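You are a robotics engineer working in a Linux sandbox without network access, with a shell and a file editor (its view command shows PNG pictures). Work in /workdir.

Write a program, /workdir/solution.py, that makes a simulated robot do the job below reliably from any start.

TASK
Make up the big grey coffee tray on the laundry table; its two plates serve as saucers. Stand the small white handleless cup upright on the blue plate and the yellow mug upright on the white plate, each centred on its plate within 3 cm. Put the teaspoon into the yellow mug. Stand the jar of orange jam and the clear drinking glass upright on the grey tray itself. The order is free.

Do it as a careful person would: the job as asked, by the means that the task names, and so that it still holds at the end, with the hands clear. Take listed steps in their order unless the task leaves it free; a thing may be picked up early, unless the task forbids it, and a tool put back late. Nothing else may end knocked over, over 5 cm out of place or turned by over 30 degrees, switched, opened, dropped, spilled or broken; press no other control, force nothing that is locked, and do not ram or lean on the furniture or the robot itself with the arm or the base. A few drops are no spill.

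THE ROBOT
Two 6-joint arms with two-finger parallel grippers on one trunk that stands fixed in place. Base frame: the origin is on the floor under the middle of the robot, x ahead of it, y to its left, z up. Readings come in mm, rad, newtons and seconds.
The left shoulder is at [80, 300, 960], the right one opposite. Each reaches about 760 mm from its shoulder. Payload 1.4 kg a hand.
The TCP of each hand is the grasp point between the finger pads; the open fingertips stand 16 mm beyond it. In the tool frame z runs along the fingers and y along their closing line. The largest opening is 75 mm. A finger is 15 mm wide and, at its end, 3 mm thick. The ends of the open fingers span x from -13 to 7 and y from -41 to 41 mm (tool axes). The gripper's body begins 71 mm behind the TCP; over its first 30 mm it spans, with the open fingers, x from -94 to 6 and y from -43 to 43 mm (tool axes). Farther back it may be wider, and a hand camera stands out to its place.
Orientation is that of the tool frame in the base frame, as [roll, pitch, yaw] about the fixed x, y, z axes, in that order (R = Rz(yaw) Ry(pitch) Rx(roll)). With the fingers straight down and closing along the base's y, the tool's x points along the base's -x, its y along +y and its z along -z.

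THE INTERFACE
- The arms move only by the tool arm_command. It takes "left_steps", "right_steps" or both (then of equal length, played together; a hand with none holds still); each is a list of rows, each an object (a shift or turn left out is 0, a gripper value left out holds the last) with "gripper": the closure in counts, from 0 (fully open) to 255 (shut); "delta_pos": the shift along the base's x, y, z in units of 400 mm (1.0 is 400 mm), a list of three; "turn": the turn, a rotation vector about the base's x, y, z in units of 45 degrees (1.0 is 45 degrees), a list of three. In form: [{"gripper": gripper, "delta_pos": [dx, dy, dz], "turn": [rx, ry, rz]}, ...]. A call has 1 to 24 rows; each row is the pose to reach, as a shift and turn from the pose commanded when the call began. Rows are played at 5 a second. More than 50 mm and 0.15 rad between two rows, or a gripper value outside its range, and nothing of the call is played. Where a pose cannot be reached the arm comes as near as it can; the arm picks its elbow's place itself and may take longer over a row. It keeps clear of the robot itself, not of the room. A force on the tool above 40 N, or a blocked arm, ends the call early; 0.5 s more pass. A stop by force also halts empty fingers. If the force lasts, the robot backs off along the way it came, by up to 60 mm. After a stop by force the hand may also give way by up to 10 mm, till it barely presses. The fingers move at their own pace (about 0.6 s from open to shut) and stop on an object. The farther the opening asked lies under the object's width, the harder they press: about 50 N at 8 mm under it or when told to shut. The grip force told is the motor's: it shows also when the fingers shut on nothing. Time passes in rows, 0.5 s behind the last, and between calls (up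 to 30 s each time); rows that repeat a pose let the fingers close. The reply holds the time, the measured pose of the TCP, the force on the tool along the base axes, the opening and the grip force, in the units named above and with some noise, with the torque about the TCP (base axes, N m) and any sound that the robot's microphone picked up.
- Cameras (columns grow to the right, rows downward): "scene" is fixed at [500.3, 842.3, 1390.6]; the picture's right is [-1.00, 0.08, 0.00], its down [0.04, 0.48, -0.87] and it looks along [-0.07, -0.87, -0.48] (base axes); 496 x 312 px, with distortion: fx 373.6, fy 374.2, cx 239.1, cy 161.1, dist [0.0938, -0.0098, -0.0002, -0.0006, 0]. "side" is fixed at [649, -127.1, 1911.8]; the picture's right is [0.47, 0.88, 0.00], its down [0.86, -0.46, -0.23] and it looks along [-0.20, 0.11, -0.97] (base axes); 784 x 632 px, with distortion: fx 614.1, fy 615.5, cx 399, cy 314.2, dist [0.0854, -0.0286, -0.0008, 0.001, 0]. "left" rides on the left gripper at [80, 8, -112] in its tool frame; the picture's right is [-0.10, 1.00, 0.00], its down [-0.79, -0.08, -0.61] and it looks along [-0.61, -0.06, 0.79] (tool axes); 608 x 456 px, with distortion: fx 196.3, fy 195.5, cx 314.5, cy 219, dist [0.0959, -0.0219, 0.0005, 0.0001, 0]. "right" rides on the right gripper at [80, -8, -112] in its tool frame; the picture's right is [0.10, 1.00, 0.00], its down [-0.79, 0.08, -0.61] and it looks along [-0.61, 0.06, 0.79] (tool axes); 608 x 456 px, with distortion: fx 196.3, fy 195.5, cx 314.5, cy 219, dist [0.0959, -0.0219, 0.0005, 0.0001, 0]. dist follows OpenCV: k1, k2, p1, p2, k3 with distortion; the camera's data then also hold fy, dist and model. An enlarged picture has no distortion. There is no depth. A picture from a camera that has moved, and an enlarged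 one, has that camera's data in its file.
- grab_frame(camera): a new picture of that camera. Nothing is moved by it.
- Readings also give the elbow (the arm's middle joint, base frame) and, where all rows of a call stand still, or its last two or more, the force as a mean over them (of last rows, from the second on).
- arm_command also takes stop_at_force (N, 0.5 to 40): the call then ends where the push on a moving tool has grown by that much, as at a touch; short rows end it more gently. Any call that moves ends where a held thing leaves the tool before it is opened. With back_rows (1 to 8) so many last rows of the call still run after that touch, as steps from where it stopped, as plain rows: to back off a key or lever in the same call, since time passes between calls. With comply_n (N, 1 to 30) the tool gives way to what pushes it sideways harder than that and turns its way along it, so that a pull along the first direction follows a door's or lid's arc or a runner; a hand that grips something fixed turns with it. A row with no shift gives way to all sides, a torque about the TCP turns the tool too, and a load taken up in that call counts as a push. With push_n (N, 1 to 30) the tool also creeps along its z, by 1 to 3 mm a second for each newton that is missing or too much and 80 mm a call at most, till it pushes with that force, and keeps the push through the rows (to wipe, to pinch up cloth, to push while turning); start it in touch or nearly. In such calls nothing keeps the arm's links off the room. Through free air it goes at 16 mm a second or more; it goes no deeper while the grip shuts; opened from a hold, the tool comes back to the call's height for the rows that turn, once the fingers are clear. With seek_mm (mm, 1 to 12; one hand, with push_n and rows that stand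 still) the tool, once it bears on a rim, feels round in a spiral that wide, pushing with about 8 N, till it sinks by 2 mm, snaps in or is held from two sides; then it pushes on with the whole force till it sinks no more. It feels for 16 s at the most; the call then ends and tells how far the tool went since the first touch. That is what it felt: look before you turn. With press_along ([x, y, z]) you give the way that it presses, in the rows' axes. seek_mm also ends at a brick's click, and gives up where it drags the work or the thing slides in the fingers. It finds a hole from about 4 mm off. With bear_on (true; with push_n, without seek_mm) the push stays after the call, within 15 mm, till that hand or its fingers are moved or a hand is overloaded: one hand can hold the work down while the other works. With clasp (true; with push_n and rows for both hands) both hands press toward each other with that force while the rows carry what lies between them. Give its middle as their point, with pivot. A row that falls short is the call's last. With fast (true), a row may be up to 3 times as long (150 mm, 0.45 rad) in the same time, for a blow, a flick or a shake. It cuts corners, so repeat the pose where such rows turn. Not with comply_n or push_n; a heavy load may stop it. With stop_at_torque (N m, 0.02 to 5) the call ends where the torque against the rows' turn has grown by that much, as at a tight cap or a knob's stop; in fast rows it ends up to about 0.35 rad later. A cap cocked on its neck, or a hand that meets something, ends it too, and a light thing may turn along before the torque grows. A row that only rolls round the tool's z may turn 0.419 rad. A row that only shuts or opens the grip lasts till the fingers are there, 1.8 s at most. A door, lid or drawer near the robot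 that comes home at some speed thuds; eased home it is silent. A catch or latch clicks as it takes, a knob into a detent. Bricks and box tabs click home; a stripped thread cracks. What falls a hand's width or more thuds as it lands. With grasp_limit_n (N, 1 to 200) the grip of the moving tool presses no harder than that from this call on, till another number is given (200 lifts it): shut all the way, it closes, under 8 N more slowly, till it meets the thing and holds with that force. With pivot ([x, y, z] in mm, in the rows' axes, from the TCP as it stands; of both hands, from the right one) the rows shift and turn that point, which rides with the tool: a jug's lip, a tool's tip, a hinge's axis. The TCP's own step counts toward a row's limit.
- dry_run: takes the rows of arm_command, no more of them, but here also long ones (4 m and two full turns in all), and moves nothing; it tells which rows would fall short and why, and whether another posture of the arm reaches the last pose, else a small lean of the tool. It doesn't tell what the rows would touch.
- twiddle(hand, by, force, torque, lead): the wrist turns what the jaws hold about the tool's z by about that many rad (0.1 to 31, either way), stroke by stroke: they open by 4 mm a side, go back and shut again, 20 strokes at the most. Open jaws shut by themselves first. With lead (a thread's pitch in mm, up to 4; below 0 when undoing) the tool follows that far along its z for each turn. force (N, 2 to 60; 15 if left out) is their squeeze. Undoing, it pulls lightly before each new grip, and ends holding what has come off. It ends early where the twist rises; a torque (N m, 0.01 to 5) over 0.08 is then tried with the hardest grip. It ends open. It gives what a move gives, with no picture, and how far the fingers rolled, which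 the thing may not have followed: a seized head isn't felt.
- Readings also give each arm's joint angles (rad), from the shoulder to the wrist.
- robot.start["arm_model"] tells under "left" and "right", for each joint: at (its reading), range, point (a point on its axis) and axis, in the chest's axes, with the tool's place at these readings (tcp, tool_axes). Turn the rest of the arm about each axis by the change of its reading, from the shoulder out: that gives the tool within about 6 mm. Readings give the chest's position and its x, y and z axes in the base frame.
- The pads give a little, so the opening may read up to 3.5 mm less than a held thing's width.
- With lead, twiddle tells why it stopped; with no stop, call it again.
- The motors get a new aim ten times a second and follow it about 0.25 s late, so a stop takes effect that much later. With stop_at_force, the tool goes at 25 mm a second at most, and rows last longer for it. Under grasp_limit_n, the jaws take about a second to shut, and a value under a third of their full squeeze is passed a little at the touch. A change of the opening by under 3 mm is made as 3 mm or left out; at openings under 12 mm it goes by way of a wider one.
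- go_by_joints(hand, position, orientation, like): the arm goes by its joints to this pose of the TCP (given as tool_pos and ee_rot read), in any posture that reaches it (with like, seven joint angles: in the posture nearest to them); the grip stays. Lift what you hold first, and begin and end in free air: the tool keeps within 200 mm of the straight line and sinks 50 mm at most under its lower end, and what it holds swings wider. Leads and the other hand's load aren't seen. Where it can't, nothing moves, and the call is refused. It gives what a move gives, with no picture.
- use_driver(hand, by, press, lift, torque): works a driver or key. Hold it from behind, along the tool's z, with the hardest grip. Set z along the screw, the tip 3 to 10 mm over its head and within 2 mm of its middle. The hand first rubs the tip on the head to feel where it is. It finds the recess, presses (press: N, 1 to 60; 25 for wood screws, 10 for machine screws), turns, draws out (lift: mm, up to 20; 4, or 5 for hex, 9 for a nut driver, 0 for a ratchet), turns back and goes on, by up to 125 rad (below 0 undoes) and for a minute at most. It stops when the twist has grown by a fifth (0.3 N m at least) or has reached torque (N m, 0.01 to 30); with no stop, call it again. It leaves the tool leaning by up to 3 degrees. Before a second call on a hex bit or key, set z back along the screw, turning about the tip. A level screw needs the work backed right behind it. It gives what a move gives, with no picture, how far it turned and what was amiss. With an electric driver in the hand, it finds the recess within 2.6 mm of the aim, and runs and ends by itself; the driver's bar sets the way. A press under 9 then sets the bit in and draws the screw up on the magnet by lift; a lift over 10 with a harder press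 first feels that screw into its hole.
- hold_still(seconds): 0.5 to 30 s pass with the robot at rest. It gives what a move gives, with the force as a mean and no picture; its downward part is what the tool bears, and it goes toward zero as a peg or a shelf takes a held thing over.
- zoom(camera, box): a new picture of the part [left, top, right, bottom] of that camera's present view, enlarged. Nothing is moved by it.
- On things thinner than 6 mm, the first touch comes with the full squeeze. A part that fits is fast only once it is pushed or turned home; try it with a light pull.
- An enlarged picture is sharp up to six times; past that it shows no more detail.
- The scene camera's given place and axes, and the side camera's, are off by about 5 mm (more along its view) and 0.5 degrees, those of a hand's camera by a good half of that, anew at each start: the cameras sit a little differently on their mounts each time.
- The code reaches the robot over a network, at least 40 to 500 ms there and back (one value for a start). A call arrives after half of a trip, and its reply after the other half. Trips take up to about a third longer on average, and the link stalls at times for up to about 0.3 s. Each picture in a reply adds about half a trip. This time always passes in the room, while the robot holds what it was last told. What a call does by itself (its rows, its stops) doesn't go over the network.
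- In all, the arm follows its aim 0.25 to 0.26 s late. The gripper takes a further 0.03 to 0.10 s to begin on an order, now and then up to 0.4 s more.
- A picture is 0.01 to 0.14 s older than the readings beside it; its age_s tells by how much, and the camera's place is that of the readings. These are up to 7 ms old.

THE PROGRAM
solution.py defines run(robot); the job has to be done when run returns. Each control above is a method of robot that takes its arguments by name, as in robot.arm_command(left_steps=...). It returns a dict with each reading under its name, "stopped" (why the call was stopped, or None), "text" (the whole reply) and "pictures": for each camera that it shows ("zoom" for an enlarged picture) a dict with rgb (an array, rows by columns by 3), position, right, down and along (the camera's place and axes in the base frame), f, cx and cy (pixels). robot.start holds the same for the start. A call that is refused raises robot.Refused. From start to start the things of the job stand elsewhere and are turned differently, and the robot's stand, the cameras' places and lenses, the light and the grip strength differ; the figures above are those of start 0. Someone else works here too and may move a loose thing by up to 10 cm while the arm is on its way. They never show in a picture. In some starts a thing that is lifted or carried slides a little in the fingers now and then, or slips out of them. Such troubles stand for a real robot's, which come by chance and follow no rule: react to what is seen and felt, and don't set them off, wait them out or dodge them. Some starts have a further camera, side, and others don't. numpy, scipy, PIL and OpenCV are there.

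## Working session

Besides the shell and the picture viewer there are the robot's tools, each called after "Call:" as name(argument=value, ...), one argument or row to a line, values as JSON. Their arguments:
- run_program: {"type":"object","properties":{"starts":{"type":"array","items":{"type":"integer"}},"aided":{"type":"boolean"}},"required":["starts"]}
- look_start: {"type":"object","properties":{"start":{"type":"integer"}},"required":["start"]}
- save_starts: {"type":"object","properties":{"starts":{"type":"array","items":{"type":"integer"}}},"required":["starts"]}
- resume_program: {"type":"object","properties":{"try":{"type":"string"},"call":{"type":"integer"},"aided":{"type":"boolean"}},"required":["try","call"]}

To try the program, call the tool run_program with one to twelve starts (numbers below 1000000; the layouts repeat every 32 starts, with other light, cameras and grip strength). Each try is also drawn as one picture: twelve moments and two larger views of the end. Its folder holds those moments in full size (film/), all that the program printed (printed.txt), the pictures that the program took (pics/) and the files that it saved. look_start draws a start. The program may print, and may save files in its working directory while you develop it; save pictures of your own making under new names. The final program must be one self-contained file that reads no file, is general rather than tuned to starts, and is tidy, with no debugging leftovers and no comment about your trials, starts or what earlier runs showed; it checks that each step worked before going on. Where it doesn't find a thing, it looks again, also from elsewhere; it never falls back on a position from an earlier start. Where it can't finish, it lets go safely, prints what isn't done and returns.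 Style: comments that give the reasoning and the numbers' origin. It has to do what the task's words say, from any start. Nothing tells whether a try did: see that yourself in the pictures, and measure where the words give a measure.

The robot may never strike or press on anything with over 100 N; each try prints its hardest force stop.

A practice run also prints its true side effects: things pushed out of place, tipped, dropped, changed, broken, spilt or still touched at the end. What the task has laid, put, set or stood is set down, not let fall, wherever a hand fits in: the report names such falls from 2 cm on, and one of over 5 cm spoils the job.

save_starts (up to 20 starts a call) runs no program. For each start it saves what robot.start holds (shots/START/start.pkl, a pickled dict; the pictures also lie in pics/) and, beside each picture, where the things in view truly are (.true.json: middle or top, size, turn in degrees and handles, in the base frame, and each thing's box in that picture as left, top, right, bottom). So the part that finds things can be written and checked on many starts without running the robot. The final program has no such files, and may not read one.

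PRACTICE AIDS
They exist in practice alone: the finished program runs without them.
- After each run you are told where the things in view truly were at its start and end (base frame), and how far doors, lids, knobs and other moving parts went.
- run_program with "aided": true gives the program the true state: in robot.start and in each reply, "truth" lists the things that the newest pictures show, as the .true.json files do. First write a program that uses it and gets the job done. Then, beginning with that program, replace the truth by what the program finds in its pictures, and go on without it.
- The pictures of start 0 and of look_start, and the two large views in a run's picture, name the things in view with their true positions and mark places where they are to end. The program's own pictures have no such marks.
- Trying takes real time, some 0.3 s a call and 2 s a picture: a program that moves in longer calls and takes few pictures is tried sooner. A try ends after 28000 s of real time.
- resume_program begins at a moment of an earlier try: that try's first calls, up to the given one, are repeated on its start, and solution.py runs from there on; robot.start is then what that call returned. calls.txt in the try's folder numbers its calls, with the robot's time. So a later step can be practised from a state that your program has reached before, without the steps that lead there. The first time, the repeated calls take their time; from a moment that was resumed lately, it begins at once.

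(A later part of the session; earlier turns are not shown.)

View /workdir/v/a.png

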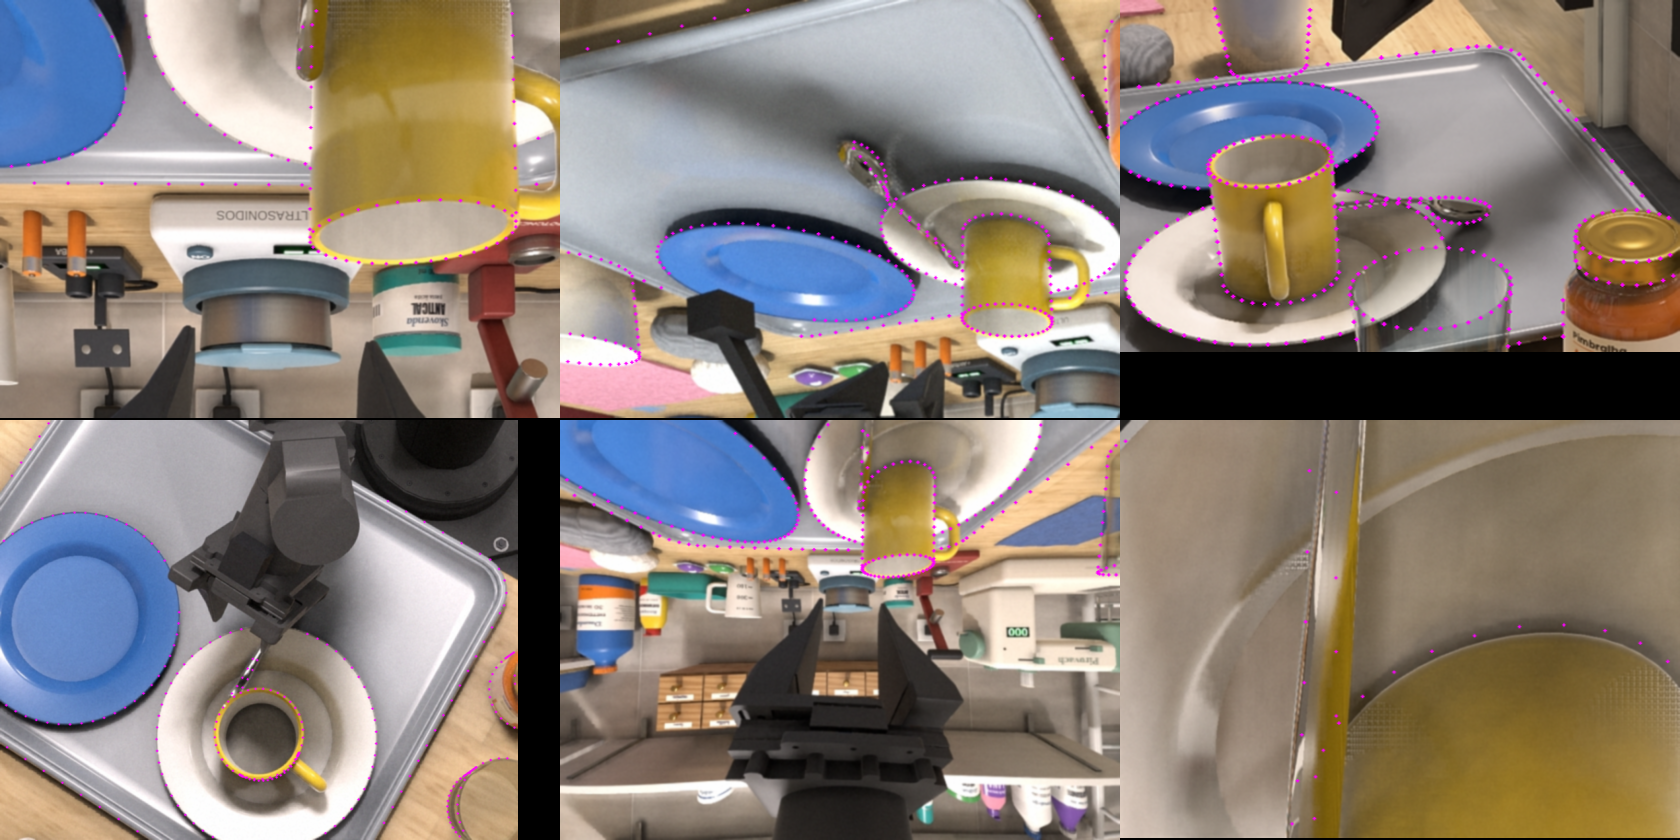

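```bash
cd /workdir; wc -l src/*.py; cat src/a_geometry.py src/b_shapes.py
```

```text
  175 src/a_geometry.py
  211 src/b_shapes.py
  268 src/c_vision.py
  433 src/d_world.py
  146 src/e_arm.py
  208 src/f_plan.py
  320 src/g_job.py
  131 src/z_dev.py
 1892 total
"""Makes up the coffee tray: cup and mug on their plates, spoon in the mug, jar and glass on the tray.

The arms' readings are off by degrees, so nothing rests on them alone. Outline models of the things are
fitted to the pictures, and one Kalman filter holds both the things' places and the errors of arms and
cameras. Every move is planned from that estimate, and every step is checked by a new look.

Lengths are in mm, angles in rad, poses are 4x4 matrices (or stacks of them) in the base frame.
"""
import functools
import itertools

import cv2
import numpy as np
from numpy.linalg import inv, norm
from scipy.sparse.csgraph import dijkstra
from scipy.spatial.distance import cdist
from scipy.spatial.transform import Rotation

DEG = np.pi / 180
X, Y, Z = 0, 1, 2
UP = np.array([0.0, 0.0, 1.0])


class Trouble(Exception):
    """A step did not go as planned; the caller looks again and starts it anew."""


# ---------------------------------------------------------------------------------------------- geometry

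def vectors(*parts):
    """Stacks coordinates, numbers or arrays alike, along a new last axis."""
    return np.stack(np.broadcast_arrays(*parts), -1).astype(float)


def grid(*values):
    """All combinations of the values, one array per argument."""
    return [v.ravel() for v in np.meshgrid(*values, indexing='ij')]


def chunks(array, size):
    """Parts of a long array, so that the work on it needs little memory."""
    return np.array_split(array, len(array) // size + 1)


def shift(x=0, y=0, z=0):
    offset = vectors(x, y, z)
    pose = np.tile(np.eye(4), offset.shape[:-1] + (1, 1))
    pose[..., :3, 3] = offset
    return pose


def spin(axis, angle):
    i, j = (axis + 1) % 3, (axis + 2) % 3
    pose = np.tile(np.eye(4), np.shape(angle) + (1, 1))
    pose[..., i, i] = pose[..., j, j] = np.cos(angle)
    pose[..., j, i] = np.sin(angle)
    pose[..., i, j] = -np.sin(angle)
    return pose


def frame(position, rotation_vector):
    pose = shift(*position)
    pose[:3, :3] = Rotation.from_rotvec(rotation_vector).as_matrix()
    return pose


def place_of(pose):
    return pose[..., :3, 3]


def turn_between(a, b):
    """The rotation vector, in base axes, that turns pose a into pose b."""
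    return Rotation.from_matrix(b[..., :3, :3] @ a[..., :3, :3].swapaxes(-1, -2)).as_rotvec()


def transform(pose, points):
    return points @ pose[..., :3, :3].swapaxes(-1, -2) + pose[..., None, :3, 3]


def blend(a, b, share):
    """The pose that share of the way from a to b, on a straight line."""
    pose = frame((0, 0, 0), share * turn_between(a, b)) @ a
    pose[:3, 3] = place_of(a) + share * (place_of(b) - place_of(a))
    return pose


def raised(poses, height, up=UP):
    return shift(*np.multiply.outer(up, height)) @ poses


def heading_of(vector):
    return np.arctan2(vector[..., Y], vector[..., X])


def levelled(pose, height):
    """The same place and heading, but upright at that height."""
    return shift(*place_of(pose)[:2], height) @ spin(Z, heading_of(pose[:3, X]))


def pointing(heading, tilt, roll=0):
    """Fingers tilted from straight down toward the heading, with the hand's camera trailing."""
    return spin(Z, heading) @ spin(Y, np.pi - tilt) @ spin(X, roll)


# ------------------------------------------------------------------------------------------------ the arm
# Link lengths and joint ranges are those of robot.start["arm_model"], less its fixed third joint.
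# side is +1 for the left arm and -1 for its mirror image.

UPPER_ARM, FOREARM, FOREARM_KINK, NECK, SHOULDER_OFFSET = 264.0, 252.2, 0.2402, 74.0, 20.0
WRIST = np.array([-44.0, 0.0, -166.3])
JOINT_LOW = np.array([-2.58, -1.535, 0.035, -1.535, 0.035, -2.059])
JOINT_HIGH = np.array([3.01, 2.059, 3.054, 1.535, 3.106, 2.059])


def arm_root(side):
    return np.array([60.0, 300.0 * side, 960.0])


def forward(joints, side):
    """The frames of shoulder, elbow, neck, wrist and tool at these joint angles."""
    q = np.moveaxis(joints, -1, 0)
    shoulder = shift(*arm_root(side)) @ spin(Z, -side * q[0]) @ shift(SHOULDER_OFFSET) @ spin(Y, q[1])
    elbow = shoulder @ shift(z=UPPER_ARM) @ spin(Y, q[2] - FOREARM_KINK)
    neck = elbow @ shift(z=FOREARM) @ spin(Y, q[3] + FOREARM_KINK)
    wrist = neck @ shift(z=NECK) @ spin(X, side * (np.pi / 2 - q[4])) @ spin(Z, -side * q[5])
    return shoulder, elbow, neck, wrist, wrist @ shift(*-WRIST)


def inverse(tool, side):
    """Elbow-up joint angles for tool poses; a pose out of reach gives a stretched elbow."""
    wrist = place_of(tool @ shift(*WRIST)) - arm_root(side)
    heading = heading_of(wrist)
    local = spin(Z, -heading) @ tool
    pitch = np.arctan2(local[..., X, Z], local[..., Z, Z]) % (2 * np.pi)
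    local = spin(Y, -pitch) @ local
    swing = np.arctan2(-local[..., Y, Z], local[..., Z, Z])
    roll = np.arctan2(-local[..., X, Y], local[..., X, X])
    out = norm(wrist[..., :2], axis=-1) - SHOULDER_OFFSET - NECK * np.sin(pitch)
    up = wrist[..., Z] - NECK * np.cos(pitch)
    bend = np.arccos(np.clip((out**2 + up**2 - UPPER_ARM**2 - FOREARM**2) / (2 * UPPER_ARM * FOREARM), -1, 1))
    lift = np.arctan2(out, up) - np.arctan2(FOREARM * np.sin(bend), UPPER_ARM + FOREARM * np.cos(bend))
    elbow = bend + FOREARM_KINK
    return vectors(-side * heading, lift, elbow, pitch - lift - elbow, np.pi / 2 - side * swing, -side * roll)


def joint_room(joints):
    """How far the nearest joint is from its stop; an elbow bent by under 0.25 rad counts as at a stop."""
    room = np.minimum(joints - JOINT_LOW, JOINT_HIGH - joints).min(-1)
    return np.minimum(room, joints[..., 2] - FOREARM_KINK - 0.25)


def box(xs, ys, zs):
    return vectors(*grid(xs, ys, zs))


def filled(corners, spacing=14):
    """Points on all lines between the corners of a convex part: dense enough to stand for its surface."""
    lines = [np.linspace(a, b, int(norm(b - a) / spacing) + 2) for a, b in itertools.combinations(corners, 2)]
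    points = np.vstack(lines)
    _, first = np.unique(np.round(points / (0.7 * spacing)), axis=0, return_index=True)
    return np.vstack([corners, points[first]])


# The hand in its tool frame, from the gripper's description and measured in the cameras' pictures.
FINGERTIP, PADS = 16, 9
FINGER = filled(np.array([(6, 0, 16), (-6, 0, 16), (6, 3, 16), (-6, 3, 16), (15, 0, -45), (15, 22, -45),
                          (-45, 0, -32), (-45, 20, -32)], float), 8)
FINGER_ROOT = filled(box((-90, 16), (0, 26), (-62, -42)))
PALM = [filled(box((-96, 8), (-45, 45), (-101, -60))), filled(box((-77, -11), (-33, 33), (-240, -101)), 22)]
CAMERA_BRACKET = [filled(box((-15, 80), (-10, 10), (-126, -106))), filled(box((74, 106), (-24, 24), (-130, -96)))]
FULL_OPENING = 75.0


def fingers(opening):
    return [(part + (0, opening / 2, 0)) * (1, side, 1) for part in (FINGER, FINGER_ROOT) for side in (1, -1)]


# --------------------------------------------------------------------------------------------- the things
# Sizes come from fitting these outlines to enlarged pictures. Each shape has its origin under its middle.
# A colour is (log red/green, log blue/green), which shade and brightness hardly change.

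TABLE = 860.0
TRAY_FLOOR = TABLE + 4
PLATE_WELL = TRAY_FLOOR + 4.5


def arc(radius, height, middle, half, count):
    """Points and tangents of a level arc, for each of the middle angles."""
    angle = middle[:, None] + np.reshape(half, (-1, 1)) * (2 * np.arange(count) + 1 - count) / count
    cos, sin = np.cos(angle), np.sin(angle)
    return vectors(radius * cos, radius * sin, height), vectors(-sin, cos, 0)


def stroke(start, end, count):
    """Points and tangents of straight lines."""
    start, along = np.atleast_2d(start)[:, None], np.atleast_2d(np.subtract(end, start))[:, None]
    points = start + along * (np.arange(count)[:, None] + 0.5) / count
    return points, np.broadcast_to(along / norm(along, axis=-1, keepdims=True), points.shape)


def joined(pieces):
    return [np.concatenate(column, 1) for column in zip(*pieces)]


def beaded(points, tangents, eyes, bead):
    """A rolled edge shows its outline one bead radius outside of its centre line."""
    outward = np.cross(tangents, eyes[:, None] - points)
    return points + bead * outward / norm(outward, axis=-1, keepdims=True), tangents


class Shape:
    radius = height = 0      # of the upright cylinder that holds it
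    usual = 0                # the evidence that it gives where it truly is; wrong places give under half of it
    colour = None
    turns = 0                # range of headings that look different
    falls = ()               # the ways it can lie after a fall, before it has rocked into rest
    tall = False             # hides what lies behind it
    faint = False            # needs an enlargement even from close by
    signed = False           # its contrast is one number that is higher inside, which tells it from shadows

    def contrast(self, view):
        """The picture in which its edges are sought."""
        return view.image

    def outline(self, eyes):
        """Edge points and their tangents as seen from each of the eyes, all in the shape's own frame."""
        raise NotImplementedError

    def skin(self, eyes):
        """Points that show the shape's colour to each of the eyes."""
        raise NotImplementedError

    def surface(self):
        """Points that enclose the shape."""
        return arc(self.radius, self.height, np.zeros(1), np.pi, 20)[0][0]

    def holds(self, hold, opening):
        """The poses, in the tool's frame, that the shape may take when the fingers close on it in this one."""
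        return shift(z=np.array([0, 14])) @ hold


class Vessel(Shape):
    """A cone from foot to rim."""
    tall, falls = True, (np.eye(4), spin(Y, np.pi / 2))

    def __init__(self, foot, rim, height, wall, colour, usual):
        self.foot, self.radius, self.height, self.wall = foot, rim, height, wall
        self.colour, self.usual, self.faint = colour, usual, usual < 0.25
        self.flare = np.arctan2(rim - foot, height)

    @staticmethod
    def flanks(eyes, low, high, count):
        """The two lines where the eyes graze a cone between two (radius, height), and the side seen between."""
        (r0, z0), (r1, z1) = low, high
        facing = heading_of(eyes)
        at_eye_level = r0 + (r1 - r0) / (z1 - z0) * (eyes[:, Z] - z0)
        half = np.arccos(np.clip(at_eye_level / (norm(eyes[:, :2], axis=1) + 1e-6), -1, 0.95))
        lines = [stroke(vectors(r0 * np.cos(a), r0 * np.sin(a), z0), vectors(r1 * np.cos(a), r1 * np.sin(a), z1), count)
                 for a in (facing + half, facing - half)]
        return lines, facing, half

    def outline(self, eyes):
        lines, facing, half = self.flanks(eyes, (self.foot, 3), (self.radius, self.height), 10)
        return joined(lines + [arc(self.foot, 1, facing, np.where(eyes[:, Z] < 0, np.pi, half), 14),
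                               arc(self.radius, self.height, facing, np.where(eyes[:, Z] > self.height, np.pi, half), 36)])

    def surface(self):
        share, angle = grid(np.linspace(0, 1, 6), np.arange(0, 360, 22.5) * DEG)
        radius = self.foot + (self.radius - self.foot) * share
        return vectors(radius * np.cos(angle), radius * np.sin(angle), self.height * share)

    def mouth(self):
        return arc(self.radius - self.wall - 2, self.height, np.zeros(1), np.pi, 20)[0][0]

    def skin(self, eyes):
        facing = heading_of(eyes)
        return joined([arc(self.foot + (self.radius - self.foot) * share, self.height * share, facing, 1.0, 5)
                       for share in (0.3, 0.75)])[0]


class Jar(Vessel):
    LID_RADIUS, LID_LOW, LID_TOP = 29.4, 92.3, 106.0

    def outline(self, eyes):
        body, facing, half = self.flanks(eyes, (self.radius, 8), (self.radius, 70), 8)
        lid, _, lid_half = self.flanks(eyes, (self.LID_RADIUS, self.LID_LOW), (self.LID_RADIUS, self.LID_TOP), 2)
        top_half = np.where(eyes[:, Z] > self.LID_TOP, np.pi, lid_half)
        return joined(body + lid + [arc(self.foot, 5, facing, np.where(eyes[:, Z] < 0, np.pi, half), 14),
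                                    arc(self.LID_RADIUS, self.LID_TOP, facing, top_half, 28),
                                    arc(self.LID_RADIUS, self.LID_LOW, facing, lid_half, 12)])


class Plate(Shape):
    radius, height, usual, signed = 100, 22, 0.55, True
    PROFILE = (57, 72, 100), (4.5, 13, 20)       # its top's height by the distance from its middle

    def __init__(self, colour, channels):
        self.colour, self.channels = colour, np.float32(channels)

    def contrast(self, view):
        return view.image @ self.channels

    def outline(self, eyes):
        return beaded(*arc(98.5, 18.6, np.zeros(len(eyes)), np.pi, 60), eyes, 1.0)

    def skin(self, eyes):
        return arc(80, 15, np.zeros(len(eyes)), np.pi, 16)[0]


class Tray(Shape):
    HALF, CORNER, BEAD_HEIGHT, BEAD = np.array([185.5, 230.4]), 33.6, 15.9, 4.9
    FLAT = np.array([170.0, 215.0])
    PROFILE = (0, 12, 20), (4, 21, 21)           # its top's height by the distance beyond the flat
    radius, height, turns, usual, signed = 290, 21, np.pi, 0.35, True

    def contrast(self, view):
        return 100 * (view.hue[..., 1] - view.hue[..., 0])     # grey against wood, lit or shaded

    def outline(self, eyes):
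        pieces = []
        for k, corner in enumerate(((1, 1), (-1, 1), (-1, -1), (1, -1))):
            points, tangents = arc(self.CORNER, self.BEAD_HEIGHT, np.array([(k + 0.5) * np.pi / 2]), np.pi / 4, 5)
            pieces.append((points + np.append((self.HALF - self.CORNER) * corner, 0), tangents))
        pieces += [stroke(pieces[k - 1][0][0, -1], pieces[k][0][0, 0], 20) for k in range(4)]
        points, tangents = (np.repeat(part, len(eyes), 0) for part in joined(pieces))
        return beaded(points, tangents, eyes, self.BEAD)


class Spoon(Shape):
    # Along its x from the handle's end to the bowl's tip, as it lies: x, half width, height of the edges,
    # and how far the underside hangs below them.
    PROFILE = np.array([(-70, 1.5, 2.8, 1.6), (-66, 4, 2.3, 1.6), (-58, 4.7, 1.8, 1.6), (-49, 4.5, 2.4, 1.6),
                        (-40, 4.2, 3.5, 1.6), (-30, 3.7, 5.4, 1.6), (-20, 3.2, 7.3, 1.6), (-10, 2.7, 9.2, 1.6),
                        (0, 2.2, 11, 1.6), (8, 2, 12.4, 1.6), (16, 1.9, 13.4, 1.6), (23, 2.5, 13, 1.6),
                        (28, 9, 10.5, 3), (32, 11.8, 9.5, 5), (36, 13.2, 9, 6.5), (41, 14.1, 8.7, 7.8),
                        (46, 14.4, 8.6, 8.6), (52, 13.7, 8.6, 8.4), (57, 12.3, 8.6, 7.6), (61, 10.5, 8.7, 6.4),
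                        (65, 7.8, 8.9, 4.5), (69.5, 2, 9.2, 1.2)])
    SPINE = PROFILE[:, :3] * (1, 0, 1)
    GRIP = shift(-32, 0, 4.6) @ spin(Y, -0.2)      # where the handle is taken, with x along it
    falls = np.eye(4), spin(X, np.pi)
    radius, height, turns, usual, faint = 70, 14, 2 * np.pi, 0.26, True

    def outline(self, eyes):
        x, half_width, height, depth = self.PROFILE.T
        pieces = []
        for side in (1, -1):       # each cross section is half an ellipse, which the eye grazes on both sides
            across = side * half_width * (eyes[:, Z:] - height)
            under = np.maximum(side * depth * eyes[:, Y:Z], 0)
            scale = np.hypot(across, under) + 1e-9
            line = vectors(x, half_width * across / scale, height - depth * under / scale)
            along = np.diff(line, axis=1)
            pieces.append((line[:, 1:] - along / 2, along / norm(along, axis=-1, keepdims=True)))
        return joined(pieces)

    def surface(self):
        return np.vstack([self.PROFILE[:, :3], self.PROFILE[:, :3] * (1, -1, 1), [(46, 0, 0)]])

    def holds(self, hold, opening):
        """Pinched by its edges (7 mm apart), the flat handle may roll until the pads lie on its faces (1.5 mm)."""
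        grip = hold @ self.GRIP
        in_line = shift(grip[X, 3], 0, PADS) @ spin(Y, np.arctan2(-grip[Z, X], grip[X, X]))
        holds = in_line @ spin(X, np.arange(4) * np.pi / 2) @ inv(self.GRIP)
        return holds[(np.abs(holds[:, Y, Z]) > 0.5) == (opening < 3.5)]


class Fingers(Shape):
    """The open fingers' edges as their own camera sees them; they tell how that camera sits on its mount."""
    EDGES = np.array([[(-10, 37, 11), (-40, 38.3, -26)], [(6, 40, 14), (10, 41, -10)], [(10.5, 41, -14), (14, 45, -35)]])

    def outline(self, eyes):
        return joined([stroke(*(edge * (1, side, 1)), 10) for edge in self.EDGES for side in (1, -1)])


SHAPES = {
    'blue plate': Plate((-0.42, 0.38), (-1, 0, 1)),
    'white plate': Plate((0.0, -0.02), (0.4, 0.4, 0.4)),
    'tray': Tray(),
    'mug': Vessel(36.6, 37.4, 82, 4, (0.19, -0.92), 0.37),
    'jar': Jar(35.8, 36.2, 106, 0, (0.4, -0.55), 0.29),
    'cup': Vessel(33.9, 44.1, 79, 4, None, 0.36),
    'glass': Vessel(33.7, 40.0, 105, 2, None, 0.23),
    'spoon': Spoon(),
}
# The mug's handle in the mug's frame: the middle line of its loop.
MUG_HANDLE = np.array([(50, 0, 68), (62, 0, 66), (70, 0, 56), (72, 0, 45), (69, 0, 33), (60, 0, 24), (50, 0, 21)], float)
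MUG_BOTTOM = 6.0
```

```bash
cd /workdir; cat src/c_vision.py
```

```text
# ------------------------------------------------------------------------------------------- the estimate

class Filter:
    """All that is not known exactly; each owner keeps a slot of indices into it.

    prior and cov hold what earlier pictures told; mean is the best guess with the present ones.
    """

    def __init__(self):
        self.mean, self.prior, self.cov = np.zeros(0), np.zeros(0), np.zeros((0, 0))

    def add(self, sigma, mean=0):
        slot = len(self.mean) + np.arange(len(sigma))
        self.mean, self.prior, self.cov = (np.pad(a, (0, len(slot))) for a in (self.mean, self.prior, self.cov))
        self.forget(slot, sigma)
        self.mean[slot] = self.prior[slot] = mean
        return slot

    def forget(self, slot, sigma, keep=0.0):
        """Fades a slot toward zero mean and the given spread."""
        self.mean[slot] *= keep
        self.prior[slot] *= keep
        self.cov[slot] *= keep
        self.cov[:, slot] *= keep
        self.loosen(slot, np.sqrt(1 - keep**2) * sigma)

    def loosen(self, slot, sigma):
        self.cov[slot, slot] += np.square(sigma)

    def twists(self, owner):
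        """How each unknown shifts and turns the owner's pose (6 rows, about the base's origin)."""
        result, back, step = np.zeros((6, len(self.mean))), inv(owner.pose()), 1e-5
        for i in owner.slots():
            self.mean[i] += step
            change = (owner.pose() @ back - np.eye(4)) / step
            self.mean[i] -= step
            result[:, i] = *change[:3, 3], change[2, 1], change[0, 2], change[1, 0]
        return result


def spread(mm, degrees):
    """Standard deviations of a pose's shift and turn."""
    return np.r_[np.broadcast_to(mm, 3), np.broadcast_to(degrees, 3) * DEG]


class Piece:
    """Something whose pose is estimated: fixed in the room, or riding on an arm's tool."""

    def __init__(self, state):
        self.state, self.slot = state, state.add(np.ones(6))
        self.anchor = self.arm = None

    def put(self, anchor, sigma, arm=None):
        self.anchor, self.arm = anchor, arm
        self.state.forget(self.slot, sigma)

    def slots(self):
        return np.r_[self.slot, self.arm.slots()] if self.arm else self.slot

    def local(self):
        """The pose in the frame that carries it."""
        return self.anchor @ frame(*self.state.mean[self.slot].reshape(2, 3))

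    def pose(self):
        return self.arm.pose() @ self.local() if self.arm else self.local()


class Thing(Piece):
    def __init__(self, state, name, shape):
        super().__init__(state)
        self.name, self.shape = name, shape
        self.lost = False    # its place is the last one known, and it was seen not to be there any more

    def rest(self, pose, mm=8.0):
        """Takes it to be at rest near this pose; if that is level, only its place and its heading are open."""
        level = spread((mm, mm, 0.3), (0.1, 0.1, 3 if self.shape.turns else 0.1))
        self.put(pose, level if pose[Z, Z] > 0.9999 else spread(6, 6))

    def place(self):
        return place_of(self.pose())

    def tilt(self):
        return np.arccos(min(self.pose()[Z, Z], 1))

    def moved_since(self, pose):
        """The motion that took it from that pose to its present one, less any roll about its own length."""
        if self.shape.turns:
            return levelled(self.pose(), self.place()[Z]) @ inv(levelled(pose, pose[Z, 3]))
        return frame(self.place(), np.cross(pose[:3, Z], self.pose()[:3, Z])) @ shift(*-place_of(pose))

    def missing(self):
        return self.anchor is None or self.lost

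    def leans(self):
        """Whether it is the spoon and stands on end by itself, as it does in the mug."""
        return self.name == 'spoon' and self.anchor is not None and self.arm is None and self.pose()[Z, X] < -0.7

    def way_in(self):
        """The side from which the fingers come: a vessel's mouth or lid, wherever that points."""
        return self.pose()[:3, Z] if self.shape.tall else UP

    def hull(self):
        return transform(self.pose(), self.shape.surface())


def camera_pose(picture):
    pose = shift(*picture['position'])
    pose[:3, :3] = Rotation.from_matrix(np.array([picture[k] for k in ('right', 'down', 'along')]).T).as_matrix()
    return pose


class View:
    """One picture, the camera that took it, and the edge maps made from it."""
    BINS = 8

    def __init__(self, picture, camera):
        self.camera = camera
        self.focal = np.array([picture['f'], picture.get('fy', picture['f'])])
        self.centre = np.array([picture['cx'], picture['cy']])
        self.lens = np.array(picture.get('dist', np.zeros(5)))
        self.size = np.array(picture['rgb'].shape[1::-1])
        self.image = cv2.GaussianBlur(picture['rgb'].astype(np.float32), (0, 0), 0.8)
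        level = np.log(self.image + 12)      # the offset keeps the grain of dark parts out of the hue
        self.hue = level[..., ::2] - level[..., 1:2]
        self.maps, self.covers, self.eye = (None,) * 4, {}, camera.pose()
        self.counted = set()      # the things whose edges in this picture the filter has taken in

    def project(self, points):
        """Pixels of points given in the camera's frame (OpenCV's lens model)."""
        ray = points[..., :2] / np.maximum(points[..., 2:], 1)
        r2 = np.minimum(ray[..., :1]**2 + ray[..., 1:]**2, 4)
        k1, k2, p1, p2 = self.lens[:4]
        bent = ray * (1 + k1 * r2 + k2 * r2**2 + 2 * (p2 * ray[..., :1] + p1 * ray[..., 1:])) + r2 * (p2, p1)
        return bent * self.focal + self.centre

    def silhouette(self, points):
        """The pixel polygon that a convex part covers, or None where it lies behind the camera."""
        points = transform(inv(self.eye), points)
        points = points[points[:, Z] > 8]
        return cv2.convexHull(np.clip(self.project(points), -9999, 9999).astype(np.int32)) if len(points) > 2 else None

    def free(self, thing, anywhere=False):
        """The pixels where this thing is not hidden by the robot or by a nearer thing, or by any if it may be anywhere."""
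        def distance(piece):
            return norm(piece.place() - place_of(self.eye))

        free = np.zeros(self.size[::-1], np.uint8)
        free[4:-4, 4:-4] = 1
        beneath = anywhere or not (thing.shape.tall or thing.arm or thing.place()[Z] > TABLE + 30)
        for other, polygons in self.covers.items():
            if other is thing or isinstance(thing.shape, Fingers):
                continue
            holder = other and (thing.name, other.name) == ('spoon', 'mug')
            if other is None or other.arm or holder or beneath or distance(other) < distance(thing):
                cover = np.zeros_like(free)
                for polygon in polygons:
                    cv2.fillConvexPoly(cover, polygon, 1)
                    cv2.polylines(cover, [polygon], True, 1, 5)
                mouth = self.silhouette(transform(other.pose(), other.shape.mouth())) if holder else None
                if mouth is not None:
                    cv2.fillConvexPoly(cover, mouth, 0)
                free &= 1 - cover
        return free

    def lookup(self, pixels):
        """Row and column indices; what lies outside the picture falls on its border, which is never free."""
        index = np.clip(pixels + 0.5, 0, self.size - 1).astype(np.int16)
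        return index[..., 1], index[..., 0]

    def edge_maps(self, shape, slack, low, high):
        """For each direction, in a part of the picture: how much more edge than usual lies within slack pixels."""
        layer = shape.contrast(self)[low[0]:high[0], low[1]:high[1]]
        dx, dy = (cv2.Sobel(layer, -1, i, 1 - i, scale=1 / 8) for i in (1, 0))
        angles = np.arange(2 * self.BINS if shape.signed else self.BINS, dtype=np.float32) * (np.pi / self.BINS)
        slopes = (dx * np.cos(angle) + dy * np.sin(angle) for angle in angles)
        slopes = [slope if shape.signed else np.sqrt(cv2.transform(slope * slope, np.ones((1, 3)))) for slope in slopes]
        maps = []
        for k, slope in enumerate(slopes):
            edge = np.maximum(slope - np.abs(slopes[k - self.BINS // 2]), 0)
            edge = cv2.dilate(edge / (edge + 6), np.ones((2 * slack - 1,) * 2))   # 6: a faint edge's slope
            edge = cv2.blur(edge, (slack // 2 * 2 + 1,) * 2)
            maps.append(np.int8(127 * (edge - cv2.blur(edge, (8 * slack + 9,) * 2))))
        return np.array(maps)

    def edges(self, shape, slack, directions, rows, columns):
        """The edge maps' values at these pixels; the latest maps are kept for the next question."""
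        slack = int(round(1.5 ** np.clip(np.round(np.log(slack) / np.log(1.5)), 0, 7)))
        first, last = np.array([rows.min(), columns.min()]), np.array([rows.max(), columns.max()])
        kind, low, high, maps = self.maps
        if kind != (shape, slack) or (first < low).any() or (last >= high).any():
            low, high = np.maximum(first - 6 * slack - 10, 0), last + 6 * slack + 10
            maps = self.edge_maps(shape, slack, low, high)
            self.maps = (shape, slack), low, high, maps
        return maps[directions % len(maps), rows - low[0], columns - low[1]] / np.float32(127)

    def likeness(self, pixels, colour):
        """1 where the pixels have that colour, falling to 0; the cameras' casts are about 0.05."""
        gap = norm(self.hue[self.lookup(pixels)] - colour, axis=-1)
        return np.exp(-0.5 * (gap / (0.1 + 0.3 * norm(colour)))**2)

    def marks(self, shape, seen_from, free, thin):
        """For poses in the camera's frame: the outline's directions and pixels, which show, and the colour evidence."""
        eyes = -(place_of(seen_from)[:, None] @ seen_from[:, :3, :3])[:, 0]
        points, tangents = (part[:, ::thin] for part in shape.outline(eyes))
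        pixels = self.project(transform(seen_from, points))
        along = self.project(transform(seen_from, points + tangents)) - pixels
        inward = np.int8(np.round(np.arctan2(-along[..., 0], along[..., 1]) * self.BINS / np.pi))
        rows, columns = self.lookup(pixels)
        colour = np.zeros(len(eyes))
        if shape.colour:
            pixels = self.project(transform(seen_from, shape.skin(eyes)))
            colour = 0.25 * ((self.likeness(pixels, shape.colour) - 0.5) * free[self.lookup(pixels)]).mean(1)
        return inward, rows, columns, free[rows, columns] > 0, colour

    def evidence(self, thing, poses, slack_mm, free, thin=1):
        """For each pose of the thing: the mean edge and colour evidence, and the share of its outline in sight."""
        shape, to_camera, result = thing.shape, inv(self.eye), np.zeros((2, len(poses)))
        origins = transform(to_camera, place_of(poses))
        margin = (shape.radius + shape.height) * self.focal / np.maximum(origins[:, Z:], 1)
        near = np.flatnonzero((origins[:, Z] > 30)
                              & (np.abs(self.project(origins) - self.size / 2) < self.size / 2 + margin).all(1))
        if len(near):
            parts = [self.marks(shape, to_camera @ poses[chunk], free, thin) for chunk in chunks(near, 1000)]
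            inward, rows, columns, shown, colour = map(np.concatenate, zip(*parts))
            edges = np.zeros(shown.shape, np.float32)
            if shown.any():
                slack = 1 + slack_mm * self.focal[0] / max(np.median(origins[near, Z]), 100)
                edges[shown] = self.edges(shape, slack, inward[shown], rows[shown], columns[shown])
            result[:, near] = edges.mean(1) + colour, shown.mean(1)
        return result

    def offsets(self, thing, reach, free):
        """Finds the edge beside each outline point, within about reach mm.

        Gives the points, their pixels per mm across the edge, the edge's offset in pixels and its weight.
        """
        pose, to_camera = thing.pose(), inv(self.eye)
        points, tangents = (part[0] for part in thing.shape.outline(place_of(inv(pose) @ self.eye)[None]))
        points, ahead = transform(pose, points), transform(pose, points + tangents)
        local = transform(to_camera, points)
        shown = (free[self.lookup(self.project(local))] > 0) & (local[:, Z] > 30)
        if shown.sum() < 6:
            return None
        points, local, ahead = points[shown], local[shown], ahead[shown]
        pixels = self.project(local)
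        along = self.project(transform(to_camera, ahead)) - pixels
        along /= norm(along, axis=1, keepdims=True) + 1e-9
        across = along[:, ::-1] * (1, -1)
        gain = np.stack([((self.project(local + axis) - pixels) * across).sum(1) for axis in to_camera[:3, :3].T], 1)
        scale = norm(gain, axis=1)
        width = np.hypot(reach * scale, 0.7)
        count = int(np.clip(3 * np.median(width), 4, 60))
        steps = np.arange(-count - 1, count + 2)
        line = pixels[:, None] + steps[:, None] * across[:, None]
        layer = thing.shape.contrast(self)
        profile = sum(cv2.remap(layer, (line + k * along[:, None]).astype(np.float32), None, cv2.INTER_LINEAR,
                                borderMode=cv2.BORDER_REPLICATE) for k in (-2, 0, 2)) / 3
        slope = profile[:, 2:] - profile[:, :-2]
        slope = np.maximum(slope, 0) if thing.shape.signed else norm(slope, axis=2)
        before, here, after, steps = slope[:, :-2], slope[:, 1:-1], slope[:, 2:], steps[2:-2]
        merit = (here >= after) * (here > before) * here**2 / (here**2 + 20**2)
        merit = merit * np.exp(-0.5 * (steps / width[:, None])**2)
        best = np.arange(len(points)), merit.argmax(1)
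        fine = 0.5 * (before - after)[best] / np.minimum((before - 2 * here + after)[best], -1e-3)
        # Neighbouring points err alike, so each counts a quarter; the models are good to 0.5 mm.
        return points, gain, steps[best[1]] + np.clip(fine, -1, 1), merit[best] / (4 * width**2 + scale**2)
```

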